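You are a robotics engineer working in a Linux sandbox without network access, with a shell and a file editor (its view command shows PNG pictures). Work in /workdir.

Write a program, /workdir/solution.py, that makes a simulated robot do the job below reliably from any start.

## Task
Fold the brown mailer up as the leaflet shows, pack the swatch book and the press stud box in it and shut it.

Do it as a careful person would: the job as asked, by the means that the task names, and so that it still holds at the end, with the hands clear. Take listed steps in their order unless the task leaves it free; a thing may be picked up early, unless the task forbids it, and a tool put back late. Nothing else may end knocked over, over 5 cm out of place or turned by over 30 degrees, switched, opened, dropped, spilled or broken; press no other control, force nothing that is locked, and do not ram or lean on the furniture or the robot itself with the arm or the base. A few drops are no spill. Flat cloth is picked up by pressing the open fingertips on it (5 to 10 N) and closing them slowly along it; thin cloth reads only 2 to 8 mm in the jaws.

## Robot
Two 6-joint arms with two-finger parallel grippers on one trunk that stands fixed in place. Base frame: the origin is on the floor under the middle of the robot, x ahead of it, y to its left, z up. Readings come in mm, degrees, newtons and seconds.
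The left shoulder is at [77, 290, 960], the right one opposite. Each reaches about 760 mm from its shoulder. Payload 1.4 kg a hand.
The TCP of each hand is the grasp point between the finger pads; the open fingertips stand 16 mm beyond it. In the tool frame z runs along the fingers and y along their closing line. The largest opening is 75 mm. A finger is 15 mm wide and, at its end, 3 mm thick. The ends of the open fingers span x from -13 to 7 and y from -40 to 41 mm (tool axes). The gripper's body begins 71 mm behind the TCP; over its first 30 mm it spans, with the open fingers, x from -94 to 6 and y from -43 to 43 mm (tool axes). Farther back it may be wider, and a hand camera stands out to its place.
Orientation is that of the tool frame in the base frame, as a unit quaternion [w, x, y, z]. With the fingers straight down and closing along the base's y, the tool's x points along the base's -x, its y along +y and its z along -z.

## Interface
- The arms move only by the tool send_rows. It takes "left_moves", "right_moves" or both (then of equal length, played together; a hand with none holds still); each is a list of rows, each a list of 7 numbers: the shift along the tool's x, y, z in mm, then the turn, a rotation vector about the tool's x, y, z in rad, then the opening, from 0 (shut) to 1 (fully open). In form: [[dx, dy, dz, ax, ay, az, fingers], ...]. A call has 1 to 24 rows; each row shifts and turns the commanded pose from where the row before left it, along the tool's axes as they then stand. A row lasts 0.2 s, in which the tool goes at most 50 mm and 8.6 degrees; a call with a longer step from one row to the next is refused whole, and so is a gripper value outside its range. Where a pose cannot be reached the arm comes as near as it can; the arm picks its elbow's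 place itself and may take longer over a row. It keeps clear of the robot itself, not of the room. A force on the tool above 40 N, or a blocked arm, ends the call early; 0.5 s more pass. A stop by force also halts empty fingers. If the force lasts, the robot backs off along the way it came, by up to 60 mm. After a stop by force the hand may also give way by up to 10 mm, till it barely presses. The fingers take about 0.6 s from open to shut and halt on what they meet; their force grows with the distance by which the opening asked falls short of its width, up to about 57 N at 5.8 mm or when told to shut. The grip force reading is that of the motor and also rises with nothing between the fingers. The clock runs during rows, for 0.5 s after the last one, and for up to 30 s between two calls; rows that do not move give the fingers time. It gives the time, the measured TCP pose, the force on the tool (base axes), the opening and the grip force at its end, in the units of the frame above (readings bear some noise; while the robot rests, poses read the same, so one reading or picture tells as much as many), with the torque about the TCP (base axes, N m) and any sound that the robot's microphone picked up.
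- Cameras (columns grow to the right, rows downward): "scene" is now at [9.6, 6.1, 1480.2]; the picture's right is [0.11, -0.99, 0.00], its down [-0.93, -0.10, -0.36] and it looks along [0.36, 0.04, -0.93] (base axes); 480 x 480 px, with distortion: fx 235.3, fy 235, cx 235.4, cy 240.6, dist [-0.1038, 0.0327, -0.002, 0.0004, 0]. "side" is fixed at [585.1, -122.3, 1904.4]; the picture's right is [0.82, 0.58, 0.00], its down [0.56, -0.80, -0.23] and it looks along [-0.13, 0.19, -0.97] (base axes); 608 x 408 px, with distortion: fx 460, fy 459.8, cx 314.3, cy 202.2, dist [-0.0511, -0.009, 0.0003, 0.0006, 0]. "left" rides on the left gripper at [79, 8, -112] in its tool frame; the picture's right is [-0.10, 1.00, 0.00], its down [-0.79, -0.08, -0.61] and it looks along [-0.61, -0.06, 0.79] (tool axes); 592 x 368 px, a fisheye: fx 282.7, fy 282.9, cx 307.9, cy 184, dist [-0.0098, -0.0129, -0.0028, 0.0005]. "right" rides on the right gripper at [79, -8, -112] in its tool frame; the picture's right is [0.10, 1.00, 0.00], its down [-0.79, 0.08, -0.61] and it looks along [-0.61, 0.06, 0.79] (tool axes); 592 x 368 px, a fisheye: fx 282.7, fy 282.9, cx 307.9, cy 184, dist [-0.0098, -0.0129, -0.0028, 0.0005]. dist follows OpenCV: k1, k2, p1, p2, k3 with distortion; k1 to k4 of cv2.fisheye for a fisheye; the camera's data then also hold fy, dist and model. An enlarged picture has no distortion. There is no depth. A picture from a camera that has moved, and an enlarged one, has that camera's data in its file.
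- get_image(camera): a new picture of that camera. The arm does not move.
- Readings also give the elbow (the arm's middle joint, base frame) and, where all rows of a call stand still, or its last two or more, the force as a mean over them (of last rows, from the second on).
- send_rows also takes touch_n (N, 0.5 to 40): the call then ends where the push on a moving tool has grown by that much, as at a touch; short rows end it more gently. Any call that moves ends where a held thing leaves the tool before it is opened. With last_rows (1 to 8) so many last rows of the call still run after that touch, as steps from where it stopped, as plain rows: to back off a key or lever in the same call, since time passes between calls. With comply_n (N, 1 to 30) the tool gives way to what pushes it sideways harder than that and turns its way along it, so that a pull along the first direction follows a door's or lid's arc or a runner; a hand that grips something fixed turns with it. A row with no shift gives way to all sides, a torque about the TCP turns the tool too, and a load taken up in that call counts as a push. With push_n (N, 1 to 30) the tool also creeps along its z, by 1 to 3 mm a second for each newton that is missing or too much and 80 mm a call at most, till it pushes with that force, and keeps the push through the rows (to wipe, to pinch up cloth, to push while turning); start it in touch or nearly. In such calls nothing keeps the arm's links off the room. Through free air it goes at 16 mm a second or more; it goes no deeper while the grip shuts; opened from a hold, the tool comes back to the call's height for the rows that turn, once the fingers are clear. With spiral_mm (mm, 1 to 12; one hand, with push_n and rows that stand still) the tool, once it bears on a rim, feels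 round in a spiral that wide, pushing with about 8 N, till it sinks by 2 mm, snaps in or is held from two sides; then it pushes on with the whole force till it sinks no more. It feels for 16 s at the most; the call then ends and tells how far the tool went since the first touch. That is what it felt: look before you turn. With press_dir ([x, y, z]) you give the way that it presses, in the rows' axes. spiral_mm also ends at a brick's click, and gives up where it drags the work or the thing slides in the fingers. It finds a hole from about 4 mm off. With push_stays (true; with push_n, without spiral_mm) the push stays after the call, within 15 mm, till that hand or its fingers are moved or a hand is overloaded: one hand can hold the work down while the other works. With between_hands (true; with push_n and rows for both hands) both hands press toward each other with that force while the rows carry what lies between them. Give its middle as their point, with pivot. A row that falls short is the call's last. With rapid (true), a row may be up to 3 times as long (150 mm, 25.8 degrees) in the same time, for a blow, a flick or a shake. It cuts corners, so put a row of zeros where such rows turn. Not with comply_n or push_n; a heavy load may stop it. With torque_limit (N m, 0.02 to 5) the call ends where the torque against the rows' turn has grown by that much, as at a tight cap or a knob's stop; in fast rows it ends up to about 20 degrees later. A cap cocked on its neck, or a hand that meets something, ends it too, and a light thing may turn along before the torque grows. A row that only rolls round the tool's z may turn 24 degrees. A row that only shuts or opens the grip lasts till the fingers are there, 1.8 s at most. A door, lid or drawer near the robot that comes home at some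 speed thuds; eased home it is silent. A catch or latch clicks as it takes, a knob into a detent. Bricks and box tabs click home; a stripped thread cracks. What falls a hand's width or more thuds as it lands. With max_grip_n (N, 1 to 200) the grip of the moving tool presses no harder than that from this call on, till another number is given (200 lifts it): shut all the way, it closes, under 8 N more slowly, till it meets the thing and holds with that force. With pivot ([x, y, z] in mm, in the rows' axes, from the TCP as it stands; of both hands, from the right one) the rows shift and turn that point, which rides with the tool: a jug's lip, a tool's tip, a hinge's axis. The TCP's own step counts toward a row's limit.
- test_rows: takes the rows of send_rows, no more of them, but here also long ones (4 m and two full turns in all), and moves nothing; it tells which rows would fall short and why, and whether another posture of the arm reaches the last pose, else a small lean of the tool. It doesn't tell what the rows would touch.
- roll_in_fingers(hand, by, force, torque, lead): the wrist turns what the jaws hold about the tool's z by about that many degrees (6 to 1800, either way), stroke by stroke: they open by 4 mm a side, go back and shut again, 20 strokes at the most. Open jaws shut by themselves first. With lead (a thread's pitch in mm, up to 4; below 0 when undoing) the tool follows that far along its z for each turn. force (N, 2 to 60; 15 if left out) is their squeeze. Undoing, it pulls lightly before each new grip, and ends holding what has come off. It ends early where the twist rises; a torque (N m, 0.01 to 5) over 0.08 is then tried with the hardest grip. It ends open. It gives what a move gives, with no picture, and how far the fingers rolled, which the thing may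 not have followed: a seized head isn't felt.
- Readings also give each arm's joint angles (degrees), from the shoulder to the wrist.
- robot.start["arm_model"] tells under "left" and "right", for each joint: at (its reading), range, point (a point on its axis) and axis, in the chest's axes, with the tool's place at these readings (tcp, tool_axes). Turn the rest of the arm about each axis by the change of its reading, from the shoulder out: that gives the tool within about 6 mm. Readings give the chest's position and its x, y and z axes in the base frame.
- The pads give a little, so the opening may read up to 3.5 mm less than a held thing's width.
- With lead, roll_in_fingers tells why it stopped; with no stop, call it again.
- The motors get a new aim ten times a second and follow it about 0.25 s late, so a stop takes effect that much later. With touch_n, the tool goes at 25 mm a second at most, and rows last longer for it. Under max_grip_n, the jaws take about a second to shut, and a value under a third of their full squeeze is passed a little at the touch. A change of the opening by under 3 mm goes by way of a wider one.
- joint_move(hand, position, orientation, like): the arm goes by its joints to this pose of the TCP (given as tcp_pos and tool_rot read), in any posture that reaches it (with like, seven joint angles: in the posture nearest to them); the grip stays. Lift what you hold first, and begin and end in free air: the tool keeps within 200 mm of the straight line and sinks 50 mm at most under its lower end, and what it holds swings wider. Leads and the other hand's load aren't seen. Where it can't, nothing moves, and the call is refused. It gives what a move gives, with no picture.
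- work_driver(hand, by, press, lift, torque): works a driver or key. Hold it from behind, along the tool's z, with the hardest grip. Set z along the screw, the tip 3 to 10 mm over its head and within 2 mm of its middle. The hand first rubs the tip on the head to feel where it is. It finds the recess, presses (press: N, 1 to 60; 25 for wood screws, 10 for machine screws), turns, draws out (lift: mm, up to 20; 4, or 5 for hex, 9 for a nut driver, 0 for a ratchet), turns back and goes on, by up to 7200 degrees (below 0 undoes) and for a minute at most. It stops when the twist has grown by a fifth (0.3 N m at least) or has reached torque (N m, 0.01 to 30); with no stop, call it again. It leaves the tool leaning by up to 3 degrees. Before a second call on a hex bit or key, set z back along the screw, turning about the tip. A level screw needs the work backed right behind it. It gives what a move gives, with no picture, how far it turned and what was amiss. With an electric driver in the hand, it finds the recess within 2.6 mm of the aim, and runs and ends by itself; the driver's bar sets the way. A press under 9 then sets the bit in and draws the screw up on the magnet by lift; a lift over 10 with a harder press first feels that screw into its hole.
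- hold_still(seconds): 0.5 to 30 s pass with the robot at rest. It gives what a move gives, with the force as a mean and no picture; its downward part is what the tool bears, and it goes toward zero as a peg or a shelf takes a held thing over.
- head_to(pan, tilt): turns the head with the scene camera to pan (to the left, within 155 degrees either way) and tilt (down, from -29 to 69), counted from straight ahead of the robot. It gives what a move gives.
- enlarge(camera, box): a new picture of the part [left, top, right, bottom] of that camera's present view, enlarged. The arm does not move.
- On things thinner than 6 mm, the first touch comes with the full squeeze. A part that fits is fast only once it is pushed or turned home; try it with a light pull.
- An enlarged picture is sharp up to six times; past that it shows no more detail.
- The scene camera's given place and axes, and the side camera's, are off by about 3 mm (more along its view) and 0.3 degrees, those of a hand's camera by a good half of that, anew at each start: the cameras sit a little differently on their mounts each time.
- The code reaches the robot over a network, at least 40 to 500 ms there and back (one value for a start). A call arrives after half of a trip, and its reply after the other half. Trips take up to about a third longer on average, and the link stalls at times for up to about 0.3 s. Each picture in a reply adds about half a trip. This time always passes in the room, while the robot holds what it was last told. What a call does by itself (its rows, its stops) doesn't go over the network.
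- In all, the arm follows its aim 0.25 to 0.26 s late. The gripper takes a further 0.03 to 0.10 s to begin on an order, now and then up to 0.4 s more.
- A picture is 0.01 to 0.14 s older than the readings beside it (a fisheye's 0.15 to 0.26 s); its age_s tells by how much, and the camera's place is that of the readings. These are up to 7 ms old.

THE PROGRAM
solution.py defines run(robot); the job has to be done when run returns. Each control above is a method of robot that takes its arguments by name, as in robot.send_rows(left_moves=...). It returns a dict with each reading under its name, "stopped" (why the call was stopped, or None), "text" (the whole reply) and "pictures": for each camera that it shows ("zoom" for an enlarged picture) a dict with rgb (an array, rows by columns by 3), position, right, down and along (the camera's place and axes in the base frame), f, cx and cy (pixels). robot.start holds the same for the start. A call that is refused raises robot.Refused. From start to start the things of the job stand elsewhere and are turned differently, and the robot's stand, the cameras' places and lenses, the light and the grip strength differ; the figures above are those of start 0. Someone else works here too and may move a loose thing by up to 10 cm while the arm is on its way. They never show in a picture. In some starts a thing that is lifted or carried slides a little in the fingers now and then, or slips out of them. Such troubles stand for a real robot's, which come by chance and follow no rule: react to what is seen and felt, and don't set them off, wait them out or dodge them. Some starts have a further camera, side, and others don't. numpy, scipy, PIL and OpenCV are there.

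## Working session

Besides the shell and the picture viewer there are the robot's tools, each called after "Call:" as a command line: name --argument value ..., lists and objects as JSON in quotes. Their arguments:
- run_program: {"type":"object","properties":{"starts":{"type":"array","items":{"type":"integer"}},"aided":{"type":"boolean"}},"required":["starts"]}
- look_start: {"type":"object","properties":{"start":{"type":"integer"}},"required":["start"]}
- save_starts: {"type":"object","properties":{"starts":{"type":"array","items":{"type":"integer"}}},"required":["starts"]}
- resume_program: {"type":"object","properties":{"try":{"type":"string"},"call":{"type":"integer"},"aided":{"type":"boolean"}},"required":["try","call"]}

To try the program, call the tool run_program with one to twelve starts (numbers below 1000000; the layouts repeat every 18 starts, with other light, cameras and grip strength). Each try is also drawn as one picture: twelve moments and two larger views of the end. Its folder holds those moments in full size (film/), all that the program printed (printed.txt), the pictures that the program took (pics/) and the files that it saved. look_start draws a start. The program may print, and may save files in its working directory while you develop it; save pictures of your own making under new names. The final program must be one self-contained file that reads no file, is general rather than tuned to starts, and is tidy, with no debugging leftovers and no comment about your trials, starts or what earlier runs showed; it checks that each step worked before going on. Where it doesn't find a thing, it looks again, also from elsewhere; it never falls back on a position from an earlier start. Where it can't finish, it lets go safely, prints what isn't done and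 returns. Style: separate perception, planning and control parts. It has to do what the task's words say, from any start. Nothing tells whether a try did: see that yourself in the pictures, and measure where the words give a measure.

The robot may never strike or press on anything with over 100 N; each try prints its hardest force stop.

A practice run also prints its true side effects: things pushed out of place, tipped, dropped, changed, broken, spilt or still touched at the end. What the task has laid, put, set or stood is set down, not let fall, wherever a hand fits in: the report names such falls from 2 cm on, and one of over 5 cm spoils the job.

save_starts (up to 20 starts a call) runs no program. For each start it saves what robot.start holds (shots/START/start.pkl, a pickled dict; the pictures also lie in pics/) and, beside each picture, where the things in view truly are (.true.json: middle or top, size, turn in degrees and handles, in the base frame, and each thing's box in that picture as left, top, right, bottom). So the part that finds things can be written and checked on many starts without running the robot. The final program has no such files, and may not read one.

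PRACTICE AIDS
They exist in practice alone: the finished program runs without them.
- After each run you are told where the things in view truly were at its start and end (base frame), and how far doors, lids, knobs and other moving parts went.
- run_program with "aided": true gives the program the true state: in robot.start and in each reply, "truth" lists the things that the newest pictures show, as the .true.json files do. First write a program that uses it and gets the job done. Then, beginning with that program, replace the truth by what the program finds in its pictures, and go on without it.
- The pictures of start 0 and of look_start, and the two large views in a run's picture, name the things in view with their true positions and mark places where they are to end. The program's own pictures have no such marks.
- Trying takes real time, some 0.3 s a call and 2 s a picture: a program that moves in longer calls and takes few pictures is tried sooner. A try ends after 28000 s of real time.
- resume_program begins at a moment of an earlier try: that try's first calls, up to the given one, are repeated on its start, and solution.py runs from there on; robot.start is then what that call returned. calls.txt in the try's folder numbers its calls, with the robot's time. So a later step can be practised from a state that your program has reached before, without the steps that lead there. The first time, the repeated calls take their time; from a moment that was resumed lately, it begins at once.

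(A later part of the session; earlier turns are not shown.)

```bash
cd /workdir && cat src/a_model.py src/d_ctl.py
```

```text
"""Folds a roll-end mailer with two arms, packs two things in it and shuts it.

Units are mm, degrees and newtons.  The mailer's own frame has its origin on
the table under the middle of the floor panel, X toward the lid, Y to the left
and Z up.
"""
import cv2
import numpy as np
from scipy.optimize import least_squares, minimize
from scipy.spatial.transform import Rotation


class Failure(Exception):
    """A step of the job could not be done."""


# =============================================================================
# Models: geometry, the arms and the mailer
# =============================================================================

EX, EY, EZ = np.eye(3)
SIDE = {"left": 1, "right": -1}
TABLE_Z = 740.0


def vec(*values):
    return np.array(values, float)


def unit(v):
    return v / (np.linalg.norm(v, axis=-1, keepdims=True) + 1e-12)


def cos(angle):
    return np.cos(np.radians(angle))


def sin(angle):
    return np.sin(np.radians(angle))


def atan2(y, x):
    return np.degrees(np.arctan2(y, x))


def wrap(angle, period=360.0):
    return (angle + period / 2) % period - period / 2


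def rx(angle):
    c, s = cos(angle), sin(angle)
    return np.array([[1, 0, 0], [0, c, -s], [0, s, c]])


def ry(angle):
    c, s = cos(angle), sin(angle)
    return np.array([[c, 0, s], [0, 1, 0], [-s, 0, c]])


def rz(angle):
    c, s = cos(angle), sin(angle)
    return np.array([[c, -s, 0], [s, c, 0], [0, 0, 1]])


def from_rotvec(v):
    return cv2.Rodrigues(np.radians(np.asarray(v, float)))[0]


def to_rotvec(R):
    return np.degrees(Rotation.from_matrix(R).as_rotvec())


class Pose:
    """A rigid placement: `a @ b` chains two, `a(points)` maps points."""

    def __init__(self, p=(0, 0, 0), R=None):
        self.p = np.asarray(p, float)
        self.R = np.eye(3) if R is None else R

    def __matmul__(self, other):
        return Pose(self(other.p), self.R @ other.R)

    def __call__(self, points):
        return np.asarray(points, float) @ self.R.T + self.p

    def inv(self):
        return Pose(-self.R.T @ self.p, self.R.T)

    def nudged(self, x):
        """Shifted by x[:3] and turned on the spot by x[3:], in outer axes."""
        return Pose(self.p + x[:3], from_rotvec(x[3:6]) @ self.R)

    def minus(self, other):
        return np.r_[self.p - other.p, to_rotvec(self.R @ other.R.T)]

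    def shifted(self, by):
        return Pose(self.p + by, self.R)

    @property
    def heading(self):
        return atan2(self.R[1, 0], self.R[0, 0])


def on_table(x, y, heading):
    return Pose((x, y, TABLE_Z), rz(heading))


def turn_about(point, R):
    point = np.asarray(point, float)
    return Pose(point - R @ point, R)


# ---- arms -------------------------------------------------------------------

JOINT_LOW = vec(-148, -88, 2, -88, 2, -118)
JOINT_HIGH = vec(173, 118, 175, 88, 178, 118)
UPPER_ARM, FOREARM, WRIST = 264.0, vec(-60, 0, 245), 74.0
WRIST_TO_TCP = vec(44, 0, 166.3)
TIP = vec(0, 0, 16)
FULL_OPENING = 75.0
SERVO_GIVE = np.degrees(1 / vec(80, 80, 80, 10, 10, 10))   # degrees per N m, seen in the readings
LINK_GIVE = vec(0.05, 0.05, 0.07, 0.65, 0.6, 0.5)          # degrees per N m, not seen in them


def arm_base(hand):
    return vec(60, 300 * SIDE[hand], 960)


def arm_chain(hand, q):
    """Points on the six joint axes, the axes, and the tool's pose."""
    s = SIDE[hand]
    R1 = rz(-s * q[0])
    R2 = R1 @ ry(q[1])
    R3 = R2 @ ry(q[2])
    R4 = R3 @ ry(q[3])
    R6 = R4 @ rx(-s * (q[4] - 90)) @ rz(-s * q[5])
    points = np.cumsum([arm_base(hand), 20 * R1[:, 0], UPPER_ARM * R2[:, 2], R3 @ FOREARM,
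                        WRIST * R4[:, 2], np.zeros(3)], axis=0)
    axes = np.array([-s * EZ, R1[:, 1], R1[:, 1], R1[:, 1], -s * R4[:, 0], -s * R6[:, 2]])
    return points, axes, Pose(points[5] + R6 @ WRIST_TO_TCP, R6)


def forward(hand, q):
    return arm_chain(hand, q)[2]


def inverse(hand, pose):
    """Joint angles for a tool pose, and how far inside the arm's limits it lies."""
    s = SIDE[hand]
    w = pose.p - pose.R @ WRIST_TO_TCP - arm_base(hand)
    azimuth = atan2(w[1], w[0])
    M = rz(-azimuth) @ pose.R
    swing = np.degrees(np.arcsin(np.clip(-M[1, 2], -1, 1)))
    pitch = atan2(M[0, 2], M[2, 2]) % 360
    roll = atan2(M[1, 0], M[1, 1])
    r = np.hypot(w[0], w[1]) - 20 - WRIST * sin(pitch)
    z = w[2] - WRIST * cos(pitch)
    fore = np.linalg.norm(FOREARM)
    bend = np.degrees(np.arccos(np.clip((r * r + z * z - UPPER_ARM ** 2 - fore ** 2) / (2 * UPPER_ARM * fore), -1, 1)))
    shoulder = atan2(r, z) - atan2(fore * sin(bend), UPPER_ARM + fore * cos(bend))
    elbow = bend + atan2(-FOREARM[0], FOREARM[2])
    q = vec(-s * azimuth, shoulder, elbow, pitch - shoulder - elbow, 90 - s * swing, -s * roll)
    return q, min((q - JOINT_LOW).min(), (JOINT_HIGH - q).min(), (UPPER_ARM + fore - np.hypot(r, z)) / 2)


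def weight_torques(hand, q):
    points, axes, tool = arm_chain(hand, q)
    centres = np.array([(points[1] + points[2]) / 2, (points[2] + points[3]) / 2, points[4], points[5],
                        tool((-40, 0, -90))])
    weights = -9.81 * vec(1.47, 0.98, 0.47, 0.4, 0.6)
    levers = np.array([(weights[max(j - 1, 0):, None] * (centres[max(j - 1, 0):] - points[j])).sum(0)
                       for j in range(6)])
    return (axes[:, 0] * levers[:, 1] - axes[:, 1] * levers[:, 0]) / 1000


def push_torques(hand, q, force, at=TIP):
    points, axes, tool = arm_chain(hand, q)
    return np.cross(axes, tool(at) - points) @ force / 1000


class ArmErrors:
    """Maps joint readings to the true poses of the tool and of its camera.

    The parameters are the joints' zero offsets, the error of the arm's
    mounting and the error of the camera's mounting.
    """

    EXPECTED = np.r_[np.zeros(6), 0, 0, 5, 0, -0.9, 0, np.zeros(6)]
    SPREAD = np.r_[1, 1, 1, 3, 3, 3, 8, 8, 8, 0.4, 0.4, 1, 1.8, 1.8, 1.8, 0.2, 0.2, 0.2]
    WORK_CENTRE = vec(400, 0, 800)

    def __init__(self, hand, params=None):
        self.hand = hand
        self.params = self.EXPECTED if params is None else params
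        self.stand = turn_about(self.WORK_CENTRE, from_rotvec(self.params[9:12])).shifted(self.params[6:9])
        s = SIDE[hand]
        self.camera = Pose((79, 7.8 * s, -112.2), rz(5.6 * s) @ ry(-37.7) @ rz(90)).nudged(self.params[12:])

    def tool(self, q, slack=0.0, force=None):
        """`slack` is the way the first joint last turned; `force` is what the tool exerts."""
        torque = weight_torques(self.hand, q)
        if force is not None:
            torque = torque - push_torques(self.hand, q, force)
        play = vec(0, 0.02, 0.02, 0.08, 0.08, 0) * np.tanh(torque / 0.05)
        play[0] = -0.14 * slack
        return self.stand @ forward(self.hand, q + self.params[:6] + LINK_GIVE * torque + play)

    def joints(self, pose, force=None):
        """Joint readings that put the tool at a true pose, and their margin to the limits."""
        q, margin = inverse(self.hand, self.stand.inv() @ pose)
        torque = weight_torques(self.hand, q)
        if force is not None:
            torque = torque - push_torques(self.hand, q, force)
        play = vec(0, 0.02, 0.02, 0.08, 0.08, 0) * np.tanh(torque / 0.05)
        q = q - self.params[:6] - LINK_GIVE * torque - play
        return q, min(margin + 2, (q - JOINT_LOW).min(), (JOINT_HIGH - q).min())


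def tool_axes(yaw, lean=0.0, toward=0.0):
    """Fingers down with their sloping edge facing `yaw`, then pointed `lean` degrees toward `toward`."""
    return rz(toward) @ ry(-lean) @ rz(yaw - toward) @ np.diag([-1.0, 1.0, -1.0])


def tool_at(point, R, at=TIP):
    """The tool pose that has its own point `at` on `point`."""
    return Pose(np.asarray(point, float) - R @ at, R)


# ---- mailer -----------------------------------------------------------------

CARD = 2.9
HALF_OUTLINE = [
    (-120.3, 0), (-120.3, 11.5), (-120.3, 100.3), (-118.3, 100.5), (-116.5, 129), (-102, 155.2), (-66, 155.2),
    (-62, 151.5), (-60.5, 152), (-60.5, 164.5), (-56.7, 165), (-53.5, 230.7), (-44, 230.7), (-41, 233.4),
    (-22, 233.4), (-19, 230.7), (19, 230.7), (22, 233.4), (41, 233.4), (44, 230.7), (53.5, 230.7), (56.7, 165),
    (60.5, 164.5), (60.5, 152), (62, 151.5), (66, 155.2), (102, 155.2), (116.5, 129), (118.3, 100.5), (121.5, 95),
    (124.5, 103), (130, 113), (142, 125.5), (154, 134.5), (171, 144.7), (209.5, 144.7), (228.5, 93), (234.5, 92.5),
    (235.5, 88), (268, 88), (276.5, 86.3), (283.5, 81.5), (288.3, 74.5), (290, 66), (290, 0)]
OUTLINE = np.array(HALF_OUTLINE + [(x, -y) for x, y in HALF_OUTLINE[-2:0:-1]], float)


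def make_panels():
    """Each panel's parent, a point on its crease, the crease's axis, and its outline in the flat blank."""
    def both_halves(half):
        return np.array(half + [(x, -y) for x, y in half[::-1]], float)

    panels = {
        "floor": (None, None, None, both_halves([(-59, 103.3), (59, 103.3)])),
        "front": ("floor", (-59, 0), EY, both_halves([(-59, 100.3), (-120.3, 100.3), (-120.3, 11.5), (-111, 4)])),
        "back": ("floor", (59, 0), -EY, both_halves([(59, 100.3), (120, 100.3)])),
        "lid": ("back", (120, 0), -EY, both_halves([(120, 92.5), (234.3, 92.5)])),
        "tuck": ("lid", (234.3, 0), -EY, both_halves([(234.3, 88), (268, 88), (283.5, 81.5), (290, 66)]))}
    ear = np.array([(62, 100), (118.3, 100), (116.5, 129), (102, 155.2), (66, 155.2), (62, 151.5)])
    wing = np.array([(121.5, 91.6), (124.5, 103), (130, 113), (142, 125.5), (154, 134.5), (171, 144.7),
                     (209.5, 144.7), (228.5, 91.6)])
    for hand, s in SIDE.items():
        def strip(near, near_x, far, far_x):
            return vec((-near_x, near), (near_x, near), (far_x, far), (-far_x, far)) * (1, s)

        panels[f"{hand} front ear"] = ("front", (0, 100 * s), s * EX, ear * (-1, s))
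        panels[f"{hand} back ear"] = ("back", (0, 100 * s), s * EX, ear * (1, s))
        panels[f"{hand} wing"] = ("lid", (0, 91.6 * s), s * EX, wing * (1, s))
        panels[f"{hand} outer"] = ("floor", (0, 103.3 * s), s * EX, strip(103.3, 60.5, 164.3, 60.5))
        panels[f"{hand} top"] = (f"{hand} outer", (0, 164.3 * s), s * EX, strip(164.3, 56.7, 171, 56.5))
        panels[f"{hand} inner"] = (f"{hand} top", (0, 171 * s), s * EX, strip(171, 56.5, 230.7, 53.5))
    return panels


PANELS = make_panels()


def crease(name, angle):
    """The motion of a panel that folds by `angle` about its own crease."""
    _, point, axis, _ = PANELS[name]
    return turn_about((*point, CARD / 2), from_rotvec(axis * angle))


def folded(name, angles):
    """Maps points of a panel from the flat blank to where these fold angles put them."""
    if name == "floor":
        return Pose()
    return folded(PANELS[name][0], angles) @ crease(name, angles.get(name, 0))


def edge_samples(polygon, step=6.0):
    """Points along a flat polygon's longer edges, and the outward normals there."""
    polygon = np.asarray(polygon, float)
    following = np.roll(polygon, -1, axis=0)
    winding = np.sign((polygon[:, 0] * following[:, 1] - polygon[:, 1] * following[:, 0]).sum())
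    points, normals = [], []
    for a, b in zip(polygon, following):
        length = np.linalg.norm(b - a)
        if length < 8:
            continue
        along = (b - a) / length
        count = max(1, int((length - 4) / step))
        for distance in 2 + (np.arange(count) + 0.5) * (length - 4) / count:
            points.append([*(a + along * distance), 0])
            normals.append([winding * along[1], -winding * along[0], 0])
    return np.array(points), np.array(normals)


# =============================================================================
# Control
# =============================================================================

JOINT_LAG = vec(0.2, 0.75, 0.35, 0.35, 0.35, 0.35)    # degrees by which friction holds a joint back
JOINT_SAG = vec(0, 0.2, 0, 0.1, 0, 0)
NO_FORCE = np.zeros(3)


class Aim:
    """What a hand is to do at one moment: its true pose, the force it exerts, its opening in mm."""

    def __init__(self, pose, force=NO_FORCE, opening=None):
        self.pose, self.force, self.opening = pose, np.asarray(force, float), opening

    def toward(self, other, share):
        turn = from_rotvec(to_rotvec(other.pose.R @ self.pose.R.T) * share)
        tip = self.pose(TIP) + (other.pose(TIP) - self.pose(TIP)) * share
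        return Aim(tool_at(tip, turn @ self.pose.R), self.force + (other.force - self.force) * share, other.opening)


class Arm:
    """Turns aims into rows, making up for the arm's errors, softness and friction."""

    def __init__(self, hand, rig):
        self.hand, self.side, self.rig = hand, SIDE[hand], rig
        self.errors = ArmErrors(hand)
        self.way = np.zeros(6)
        self.command = self.read_pose()
        self.goal_joints = self.read_joints()
        self.aim = Aim(self.errors.tool(self.goal_joints), opening=self.width)

    def reading(self, name):
        return self.rig.readings[f"{self.hand}_{name}"]

    def read_pose(self):
        return Pose(self.reading("tcp_pos"), Rotation.from_quat(np.roll(self.reading("tool_rot"), -1)).as_matrix())

    def read_joints(self):
        """Joint angles that agree with the TCP reading, which is the finer of the two."""
        by_joints = forward(self.hand, np.delete(self.reading("joint angles"), 2))
        pose = self.read_pose()
        return inverse(self.hand, pose.nudged(by_joints.minus(pose) * (0, 0, 0, 0.5, 0.5, 0.5)))[0]

    @property
    def width(self):
        return float(self.reading("width"))

    @property
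    def force(self):
        """What the tool exerts."""
        readings = self.rig.readings
        return -vec(*readings.get(f"{self.hand}_mean force", readings[f"{self.hand}_contact_force"]))

    @property
    def pose(self):
        force = self.force
        return self.errors.tool(self.read_joints(), self.way[0], force if np.linalg.norm(force) > 2.5 else None)

    @property
    def tip(self):
        return self.pose(TIP)

    def command_for(self, aim):
        q, margin = self.errors.joints(aim.pose, aim.force)
        if margin < -3:
            raise Failure(f"the {self.hand} arm does not reach {aim.pose.p.round()}")
        self.way = np.clip(self.way + (q - self.goal_joints) / 0.15, -1, 1)
        self.goal_joints = q
        self.aim = Aim(aim.pose, aim.force, self.aim.opening if aim.opening is None else aim.opening)
        q = q + JOINT_LAG * self.way - JOINT_SAG + SERVO_GIVE * push_torques(self.hand, q, aim.force)
        q = np.clip(q, JOINT_LOW + 1, JOINT_HIGH - 1)
        q[2] = max(q[2], 24.0)
        return forward(self.hand, q)

    def row_to(self, command):
        step = command.minus(self.command)
        row = [*(step[:3] @ self.command.R), *np.radians(step[3:] @ self.command.R), self.aim.opening / FULL_OPENING]
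        self.command = command
        return [float(value) for value in row[:6]] + [float(np.clip(row[6], 0, 1))]


class Rig:
    """The robot: its two arms, its cameras and its latest readings."""

    def __init__(self, robot):
        self.robot = robot
        self.readings = robot.start
        self.left, self.right = Arm("left", self), Arm("right", self)
        self.arms = (self.left, self.right)
        self.heard = ""

    def call(self, name, **arguments):
        reply = getattr(self.robot, name)(**arguments)
        if "left_tcp_pos" in reply:
            self.readings = reply
            self.heard += reply["text"]
        return reply

    def picture(self, camera):
        return self.call("get_image", camera=camera)["pictures"][camera]

    def play(self, paths, rest=0):
        """Plays one aim a row for each arm in `paths`, then `rest` still rows."""
        rows = {arm: [] for arm in paths}
        for i in range(max(map(len, paths.values())) + rest):
            ends = {arm: Aim(arm.command_for(path[min(i, len(path) - 1)])) for arm, path in paths.items()}
            steps = [ends[arm].pose.minus(arm.command) for arm in paths]
            parts = 1 + int(max(max(np.linalg.norm(s[:3]) / 46, np.linalg.norm(s[3:]) / 8.3) for s in steps))
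            for arm in paths:
                start = Aim(arm.command)
                rows[arm] += [arm.row_to(start.toward(ends[arm], (k + 1) / parts).pose) for k in range(parts)]
        count = len(next(iter(rows.values())))
        for part in np.array_split(np.arange(count), (count + 23) // 24):
            reply = self.call("send_rows", **{f"{arm.hand}_moves": [rows[arm][i] for i in part] for arm in rows})
            if reply["stopped"]:
                raise Failure(f"a move was stopped: {reply['stopped']}")

    def move(self, aims, speed=12.0, turn=5.0, rest=0):
        """Moves arms in step along straight lines through their lists of aims, at most `speed` mm a row."""
        paths = {arm: [] for arm in aims}
        last = {arm: arm.aim for arm in aims}
        for i in range(max(map(len, aims.values()))):
            ends = {arm: way[min(i, len(way) - 1)] for arm, way in aims.items()}
            count = 1 + int(max(max(np.linalg.norm(ends[arm].pose(TIP) - last[arm].pose(TIP)) / speed,
                                    np.linalg.norm(ends[arm].pose.minus(last[arm].pose)[3:]) / turn,
                                    np.linalg.norm(ends[arm].force - last[arm].force) / 2.5) for arm in aims))
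            for arm in aims:
                paths[arm] += [last[arm].toward(ends[arm], (k + 1) / count) for k in range(count)]
            last = ends
        self.play(paths, rest)

    def swing(self, aims, rest=0):
        """Moves arms through free air to their aims, evenly in their joints."""
        ends = {arm: arm.errors.joints(aim.pose)[0] for arm, aim in aims.items()}
        count = 2 + int(max(max(np.abs(ends[arm] - arm.goal_joints).max() / 7,
                                np.linalg.norm(aims[arm].pose.p - arm.aim.pose.p) / 35) for arm in aims))
        self.play({arm: [Aim(arm.errors.tool(q), opening=aim.opening)
                         for q in np.linspace(arm.goal_joints, ends[arm], count + 1)[1:-1]] + [aim]
                   for arm, aim in aims.items()}, rest)

    def rebase(self, arm):
        """Makes the robot's own commanded pose known again; the hand has to be in free air."""
        pose = arm.read_pose()
        self.call("joint_move", hand=arm.hand, position=pose.p.tolist(),
                  orientation=np.roll(Rotation.from_matrix(pose.R).as_quat(), 1).tolist(),
                  like=list(arm.reading("joint angles")))
        arm.command = pose
        arm.goal_joints = inverse(arm.hand, pose)[0]
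        arm.aim = Aim(arm.errors.tool(arm.goal_joints), opening=arm.aim.opening)


class Job:
    def __init__(self, robot):
        self.rig = Rig(robot)
        self.left, self.right = self.rig.arms
        self.scene = None
        self.box = None

    def park(self, *arms):
        self.rig.swing({arm: Aim(tool_at((270, 390 * arm.side, 940), tool_axes(0)), opening=0) for arm in arms})

    def close_up(self, points):
        """An enlarged scene picture that holds the given points."""
        pixels = self.scene.project(points)
        middle = (pixels.min(0) + pixels.max(0)) / 2
        half = max(np.ptp(pixels, axis=0).max() / 2, 38)
        box = np.clip(np.r_[middle - half, middle + half], 0, self.scene.rgb.shape[0] - 1)
        reply = self.rig.call("enlarge", camera="scene", box=[int(v) for v in box])
        return View(reply["pictures"]["zoom"], self.scene.pose)

    def survey(self):
        self.rig.call("head_to", pan=0, tilt=60)
        self.park(*self.rig.arms)
        for arm in self.rig.arms:
            self.rig.rebase(arm)
        self.scene = View(self.rig.picture("scene"))
        rough, score = search_blank(self.scene)
        view = self.close_up(rough(np.c_[OUTLINE, np.zeros(len(OUTLINE))]))
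        level = fit_blank(view, rough, (20, 20, 0.01, 0.001, 0.001, 5), (20, 10, 5, 3))[0]
        seen, _, agreeing = fit_blank(view, level, (5, 5, 5, 0.3, 0.3, 1), (3, 3))
        self.box = on_table(*seen.p[:2], seen.heading)
        self.scene.pose = self.box @ seen.inv() @ self.scene.pose

    def calibrate(self, arm):
        shots = []
        target = self.box((40, 20 * arm.side, 0))
        azimuth = atan2(*(target - arm_base(arm.hand))[1::-1])
        for roll, lean, toward, distance in ((-90, 25, 0, 290), (-55, 30, -90, 270), (-20, 0, 0, 250), (0, 30, 0, 330),
                                             (30, 30, 90, 280), (60, 15, 180, 250), (95, 25, 30, 300), (90, 15, -90, 240)):
            R = tool_axes(azimuth + roll * arm.side, lean, azimuth + toward * arm.side)
            pose = tool_at(target, R, arm.errors.camera((0, 0, distance)))
            pose = pose.shifted(EZ * max(0, TABLE_Z + 75 - pose.p[2]))
            if arm.errors.joints(pose)[1] > 4:
                self.rig.swing({arm: Aim(pose, opening=0)}, rest=2)
                shots.append((arm.read_joints(), arm.way[0], self.rig.picture(arm.hand)))
        arm.errors, agreeing = fit_arm_errors(arm.hand, shots, self.box)
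        arm.aim.pose = arm.errors.tool(arm.goal_joints)
        say('cal', len(shots), agreeing, arm.errors.params)
        self.park(arm)
```

```bash
cd /workdir && cat src/x_ch.py src/y_exp.py src/z_dev.py exp/e18.py exp/e19.py
```

```text
# ---- choreography draft ----
ANG={}
WALL={-1:'front',1:'back'}
def lift_ear(job,Wk,w):
    X=84*w if w<0 else 77;E=tool_axes(0,-6,-90);at=(0,-3,16);e=vec(X,155.2,0);P=3
    sw(job,Wk,A(e+11*EY+70*EZ,E,g=0,at=at))
    go(job,Wk,A(e+8*EY+8*EZ,E,at=at))
    go(job,Wk,A(e+6*EY,E,(0,0,-1),at=at),A(e,E,(0,-1.5,-1.5),at=at),A(e,E,(0,-P,-1.5),at=at),speed=4,rest=2)
    go(job,Wk,*[A(crease('left front ear',t)(e),rx(t*(.6 if w<0 else .3))@E,rx(t)@vec(0,-P,ip(t,0,0,8,1,16,1,24,.7)),at=at) for t in range(4,37,4)],speed=6,turn=5,rest=1);where(job,Wk,'ear')
    p=Wk.aim.pose;job.rig.move({Wk:[Aim(p),Aim(p.shifted(job.box.R@EY*Wk.side*20+30*EZ))]})
def pinch_raise(job,Wk,w,top=35):
    E=tool_axes(0,52,-90);top=top+3*w;low=(0,18,16);n=WALL[w]
    sw(job,Wk,A((92*w,185,50),E,g=30,at=low));go(job,Wk,A((92*w,170,10),E,at=low));go(job,Wk,A((92*w,165,1),E,at=low),A((92*w,144,1),E,at=low),speed=6)
    grip=A(crease('left front ear',38)((104*w,124,1.4)),E)
    go(job,Wk,grip,speed=6);go(job,Wk,Aim(grip.pose,opening=0),rest=4);where(job,Wk,'pinch')
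    def at(t,f): T=crease(n,t);return Aim(T@grip.pose,T.R@EZ*f)
    go(job,Wk,*[at(t,2.5+w*.7) for t in np.arange(4,top+1,4)],turn=6,rest=3);where(job,Wk,'up');peek(job,'up',(90*w,100*Wk.side,20),150)
    go(job,Wk,at(top*.7,0),at(top*.45,0));p=at(top*.45,0).pose
    go(job,Wk,Aim(p,opening=20),rest=2);go(job,Wk,Aim(p@Pose((0,0,-55))))
    ANG[n]=14
def bend_front(job,Wk):
    def f(th,r,lean,F=(0,0,0)): T=crease('front',th);return A(T((-59-r,45,-2)),tool_axes(-90,lean,0),T.R@vec(*F),0)
    go(job,Wk,A((-115,170,80),tool_axes(-35,20,-70),g=0),A((-135,70,60),tool_axes(-90,8,0)),speed=25,turn=7)
    go(job,Wk,A((-132,45,2),tool_axes(-90,15,0)),A((-117,45,2),tool_axes(-90,22,0),(2,0,0)));ANG['front']=0
    go(job,Wk,*[f(t,ip(t,10,56,50,52),ip(t,10,22,50,30,90,30,140,10),(ip(t,10,2.5,50,0),0,ip(t,10,0,40,2.5,80,2.5,95,6.5,115,6.5,140,4))) for t in [*range(10,81,10),*range(90,141,5)]],speed=10,rest=8);where(job,Wk,'F');peek(job,'F140',(-40,0,20),170)
    go(job,Wk,*[f(t,50,20) for t in range(130,65,-15)],A((-85,70,110),tool_axes(-70,20,0)),speed=15);ANG['front']=80
def rod(th,Y=62,F=0):
    sk=ip(th,30,35,100,0);T=crease('back',th)
    return A(T((59+205,Y,-6)),tool_axes(sk,ip(th,10,62,35,78),sk-90),T.R@EZ*F,0)
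def bend_back(job,Wk):
    sw(job,Wk,rod(28,170));go(job,Wk,rod(5,120),speed=20);ANG['back']=0;go(job,Wk,rod(3,110),rod(3,75),rod(12,60))
    go(job,Wk,*[rod(t,ip(t,12,60,40,30),ip(t,15,0,40,.8)) for t in range(25,146,10)],speed=25,rest=8);where(job,Wk,'B');peek(job,'B140',(0,0,50),230)
    go(job,Wk,*[rod(t,35) for t in range(135,60,-10)],rod(62,170),speed=30);ANG['back']=77
def sweep_ear(job,Wk,w):
    n=f'left {WALL[w]} ear';E=ry(-18*(w>0))@tool_axes(85,35,-95);phi=ANG[WALL[w]]
    def at(e,F=0,r=41):
        T=folded(n,{WALL[w]:phi+ip(e,-10,0,10,6,90,0,140,-3),n:e});return A(T((w*83,100+r,-ip(e,0,3,90,6,140,6))),E,T.R@EZ*F,0)
    sw(job,Wk,A((92*w,185,70),E,g=0));go(job,Wk,A((92*w,175,22),E),A((92*w,141,22),E),speed=15)
    go(job,Wk,*[at(e,ip(e,0,0,10,1)) for e in range(0,146,12)],speed=9,rest=6);where(job,Wk,'ear');peek(job,'ear',(0,100*Wk.side,30),130,'scene')
    go(job,Wk,*[at(e) for e in (125,105,85,65)],A((45*w,175,35),E),speed=15);ANG[f'{Wk.hand} {WALL[w]} ear']=80
def walk_under(job,Wk):
    fa=(6,-31.5,16);fb=(6,31.5,16);mid=(6,0,16);e=234.5
    def O(yaw,roll,lean): return rz(-yaw)@ry(-roll)@tool_axes(90,lean,-90)
    sw(job,Wk,A((31.5,e+12,60),O(12,-2,-4),g=60,at=fa));go(job,Wk,A((31.5,e+9,8),O(12,-2,-4),at=fa))
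    go(job,Wk,A((31.5,e+8,0),O(12,-2,-4),(0,0,-1),at=fa),A((31.5,e,0),O(12,-2,-4),(0,-1.5,-1.5),at=fa),A((31.5,e,0),O(12,-2,-4),(0,-3,-1.5),at=fa),speed=4,rest=2);where(job,Wk,'touch')
    go(job,Wk,A((31.5,e,13),O(12,11,-4),(0,-3,.3),at=fa),A((31.5,e,13),O(0,11,-4),(0,-3,.3),at=fa),A((-31.5,e,1),O(-6,11,-4),(0,-3,.3),at=fb),
       A((-31.5,e-6,10),O(-6,0,30),(0,-3,.5),at=fb),A((0,e-8,10),O(0,0,30),(0,-1,.5),at=mid),speed=3,turn=4)
    def arc(th,F=0,P=0): T=crease('left outer',th);return A(T((0,103.3+ip(th,10,122,40,118,65,108),ip(th,10,-6,50,0))),O(0,0,40),T.R@vec(0,-P,F),at=mid)
    go(job,Wk,*[arc(t,.8,ip(t,20,1.2,45,0)) for t in range(10,71,10)],speed=10,rest=2);where(job,Wk,'outer');peek(job,'outer',(0,100*Wk.side,30),130,'scene')
    go(job,Wk,*[arc(t) for t in (55,40,25)],A((0,245,50),O(0,0,30),at=mid),speed=15);ANG[f'{Wk.hand} outer']=30
def press_ears(job,arm):
    E=tool_axes(-90,0,0);Y=113
    sw(job,arm,A((0,Y,110),E,g=75));go(job,arm,A((0,Y,70),E));go(job,arm,A((0,Y,62),E,(0,0,-4)),speed=3,rest=2);where(job,arm,'on');peek(job,'on',(0,100*arm.side,30),130,'scene')
    go(job,arm,*[A((0,Y,ip(g,16,44,45,56,75,62)),ry(ip(g,16,-5,60,0))@E,(0,0,-ip(g,16,10,75,5)),g) for g in np.linspace(68,16,8)],rest=3);where(job,arm,'up');peek(job,'up',(0,100*arm.side,30),130,'scene');peek(job,'h',cam=arm.hand)
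HF=tool_axes(-25,50,-115);HS=tool_axes(0,35,-90);HI=rx(-18)@tool_axes(0,25,0)

def hold_inside(job,arm,f=17): sw(job,arm,A((-10,150,115),rx(-25)@tool_axes(30,20,0),g=0));sw(job,arm,A((0,15,105),HI,g=0));hold(job,arm,0,8,f,HI)
def leave_inside(job,arm): unhold(job,arm,105);sw(job,arm,A((-10,170,115),rx(-25)@tool_axes(30,20,0),g=0))
def roll_aim(o,t,i,F=0,r=44,off=1.5,roll=15,g=None,X=0):
    T=folded('left inner',{'left outer':o,'left top':t,'left inner':i});p=T((X,171+r,-off))
    if g is None: g=58 if t<89 else min(58,(106-p[1])/cos(roll))
    return A(p,rx(-roll)@tool_axes(0,25,0),T.R@EZ*F,g,at=(0,-g/2,14))
def roll_over(job,Wk):
    sw(job,Wk,roll_aim(22,0,0,r=85,roll=25));go(job,Wk,roll_aim(20,0,0,r=62,off=10,roll=30))
    go(job,Wk,*[roll_aim(o,3,0,ip(o,35,0,70,.8),r=ip(o,30,50,70,42),off=ip(o,30,15,70,4),roll=ip(o,50,30,90,18)) for o in range(30,91,10)],*[roll_aim(90,t,0,2,off=3) for t in range(15,91,15)],speed=10,rest=3);where(job,Wk,'t90');peek(job,'t90',(0,100*Wk.side,30),130,'scene')
    for i in(25,50,70):
        go(job,Wk,roll_aim(90,90,i-12,4),roll_aim(90,90,i,4 if i<60 else 2,roll=ip(i,40,15,70,8)),speed=5,rest=3);where(job,Wk,'i');peek(job,f'i{i}',(0,100*Wk.side,30),130,'scene');peek(job,'h',cam=Wk.hand)
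    go(job,Wk,A((0,100,20),tool_axes(0,25,0),g=5),speed=3,rest=5);where(job,Wk,'pinch');peek(job,'pinch',(0,100*Wk.side,30),130,'scene')
    go(job,Wk,A((0,100,20),tool_axes(0,25,0),g=40),rest=3);go(job,Wk,A((-10,100,110),tool_axes(0,25,0)));sw(job,Wk,A((0,230,120),tool_axes(0,10,0)));peek(job,'end',(0,50*Wk.side,30),130,'scene')


# ---- experiment helpers ----
MIRROR=np.diag([1.,-1,1])
def A(p,Rm,f=(0,0,0),g=None,at=TIP): return Aim(tool_at(p,Rm,vec(*at)),vec(*f),g)
def placed(job,arm,a):
    M=np.diag([1.,arm.side,1])
    return Aim(job.box@Pose(M@a.pose.p,M@a.pose.R@M),job.box.R@M@a.force,a.opening)
def go(job,arm,*aims,**k): job.rig.move({arm:[placed(job,arm,a) for a in aims]},**k)
def sw(job,arm,a): job.rig.swing({arm:placed(job,arm,a)})
def W(job,arm,l='',t=.5): job.rig.call('hold_still',seconds=t);where(job,arm,l)
def ip(x,*pairs): return np.interp(x,pairs[::2],pairs[1::2])
def refit(job,guess):
    if DRY: job.box=guess;return
    view=job.close_up(guess(np.c_[OUTLINE,np.zeros(len(OUTLINE))]))
    b,_,n=fit_blank(view,guess,(20,20,.01,.001,.001,5),(30,20,10,5,3,3));job.box=on_table(*b.p[:2],b.heading);say('box',job.box.p,job.box.heading,n)
def hold(job,arm,x,y,f=26,H=tool_axes(-105,35,-105)):
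    sw(job,arm,A((x,y,75),H,g=0));go(job,arm,A((x,y,14),H));go(job,arm,A((x,y,7),H),A((x,y,7),H,(0,0,-f)),speed=4)
def unhold(job,arm,h=70):
    p=arm.aim.pose;job.rig.move({arm:[Aim(p),Aim(p.shifted(h*EZ))]})
def brace(job,arm,f): job.rig.move({arm:[Aim(arm.aim.pose,job.box.R@(vec(*f)*(1,arm.side,1)))]})
def track(job):
    c=job.scene.project(job.box((0,0,0)));r=job.rig.call('enlarge',camera='scene',box=[int(v) for v in np.r_[c-72,c+72]])
    for t in r['truth']:
        if t['name']=='brown mailer': job.box=on_table(t['centre'][0]+2.8,t['centre'][1]-2,t['yaw']+90)
    say('[%d] track'%job.rig.robot.n,job.box.p[:2],job.box.heading,' '.join(f"{ABBR[t['name'][13:]]}={t['now']:.0f}" for t in sorted(r['truth'],key=lambda t:t['name']) if 'moves' in t and abs(t['now'])>1.5))
    cv2.imwrite('pk_%03d_track.jpg'%job.rig.robot.n,r['pictures']['zoom']['rgb'][...,::-1])

# ---- development harness ----
import pickle, base64, zlib, traceback, sys, io
np.set_printoptions(precision=1, suppress=True, linewidth=200, legacy='1.25')
DRY=False;_OUT=None;_SEEN=set()
def say(*a):
    print(*[round(float(x),2) if isinstance(x,(float,np.floating)) else x for x in a],file=_OUT,flush=True)
class Spy:
    def __init__(s,robot,n): s._r=robot;s.start=robot.start;s.Refused=robot.Refused;s.n=n;s.log=[];s.keys=set(robot.start)|{'taken','truth','left_mean force','right_mean force'}
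    def __getattr__(s,name):
        def f(**k):
            s.n+=1
            r=getattr(s._r,name)(**k)
            s.log.append((s.n,name,k,{a:b for a,b in r.items()}))
            ex={a:r[a] for a in r if a not in s.keys and 'allow a turn' not in a and 'of its own' not in a}
            odd=[l for l in r['text'].split('\n') if ':' not in l and name not in('enlarge','get_image')]
            if ex or r['stopped'] or odd: say('  #',s.n,name,r['stopped'],ex,odd)
            return r
        return f
class _P(pickle.Pickler):
    def persistent_id(s,o):
        if isinstance(o,Spy): return 'robot'
        if isinstance(o,type) and globals().get(o.__name__) is o and o.__name__!='Rotation': return o.__name__
        if isinstance(o,np.ndarray) and o.size>50000: return o.shape
def dumps(o): b=io.BytesIO();_P(b).dump(o);return b.getvalue()
def loads(b,spy=None):
    class U(pickle.Unpickler):
        def persistent_load(s,i): return spy if i=='robot' else np.zeros(i,'f') if isinstance(i,tuple) else globals()[i]
    return U(io.BytesIO(b)).load()
def checkpoint(job,name):
    n=job.rig.robot.n;open(f'ck_{name}.pkl','wb').write(pickle.dumps((n,dumps(job))));say('== CK',name,'call',n,'t',job.rig.readings['time_s'])
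ABBR={'front wall':'F','back wall':'B','lid':'lid','tuck flap':'tuck'}
for _n in('left','right'):
    for _a,_b in(('front ear','fe'),('back ear','be'),('outer wall','o'),('wall top','t'),('inner wall','i'),('lid wing','w')): ABBR[_n+' '+_a]=_n[0].upper()+_b
def peek(job,label,pt=(30,0,30),half=170,cam='side'):
    """enlarged picture of a fixed camera, prints true state if aided"""
    if cam=='scene': v=job.scene
    elif cam=='side': v=job._side
    if cam in SIDE: r=job.rig.call('get_image',camera=cam)
    else:
        if v is None: return
        P=job.box(pt);c=v.project(P);b=half*v.data['f']/v.pose.inv()(P)[2];H,W=v.rgb.shape[:2]
        r=job.rig.call('enlarge',camera=cam,box=[int(x) for x in np.clip(np.r_[c-b,c+b],0,[W,H,W,H])])
    a={};s=''
    for t in r.get('truth') or []:
        if 'moves' in t: a[ABBR[t['name'][13:]]]=t['now']
        if t['name']=='brown mailer': s=f"box d{job.box.inv()(t['centre']).round()} a{wrap(t['yaw']+90-job.box.heading):.0f} t{t['tilt']}"
    say('[%d]'%job.rig.robot.n,label,s,' '.join(f'{k}={v:.0f}' for k,v in sorted(a.items()) if abs(v)>.9))
    im=list(r['pictures'].values())[0]['rgb'];cv2.imwrite('pk_%03d_%s.jpg'%(job.rig.robot.n,label.replace(' ','_')),im[...,::-1])
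    return a
def where(job,arm,label=''):
    b=job.box;say('   ',arm.hand[0],label,'tip',b.inv()(arm.tip),'err',(arm.tip-arm.aim.pose(TIP))@b.R,'F',arm.force@b.R,'w',arm.width)
def run(robot):
    global _OUT
    _OUT=open('out.txt','w');spy=Spy(robot,0)
    try:
        if STATE:
            spy.n,b=pickle.loads(zlib.decompress(base64.b64decode(STATE)));job=loads(b,spy)
            if 'left_tcp_pos' in robot.start: job.rig.readings=robot.start
            spy.keys|=set(job.rig.readings)
        else:
            job=Job(spy);p=robot.start['pictures'].get('side');job._side=View(p) if p else None
        experiment(job)
    except Exception:
        say(traceback.format_exc()[-900:])
    pickle.dump([(n,a,k,{x:({c:{u:w for u,w in p.items() if u!='rgb'} for c,p in y.items()} if x=='pictures' else y) for x,y in r.items()}) for n,a,k,r in spy.log],open('log.pkl','wb'))
def experiment(job):
    rig=job.rig;L,R=rig.arms
    hold(job,L,25,25,15,HF)
    lift_ear(job,R,-1);pinch_raise(job,R,-1);brace(job,L,(-2.5,0,-13));bend_front(job,R)
    unhold(job,L);hold(job,L,10,15,17,rx(-25)@tool_axes(0,15,0));sw(job,R,A((60,190,90),tool_axes(0,20,-90)));track(job);checkpoint(job,'F')
    lift_ear(job,R,1);pinch_raise(job,R,1,40)
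    unhold(job,L,100);hold(job,L,0,190,17,rx(-35)@tool_axes(0,10,0));track(job);bend_back(job,R);track(job);checkpoint(job,'B')
    unhold(job,L);hold_inside(job,L)
    for w in(1,-1): sweep_ear(job,R,w)
    leave_inside(job,L);hold_inside(job,R);track(job)
    for w in(1,-1): sweep_ear(job,L,w)
    track(job);checkpoint(job,'E')
    walk_under(job,L);checkpoint(job,'O')
def experiment(job):
    rig=job.rig;L,R=rig.arms;ANG.update(front=80,back=80)
    walk_under(job,L);unhold(job,R,105);sw(job,R,A((0,113,110),tool_axes(-90),g=75));track(job);checkpoint(job,'O');press_ears(job,R);checkpoint(job,'P');ANG['back']=94;roll_over(job,L);checkpoint(job,'L')
    unhold(job,R,60);track(job)
```

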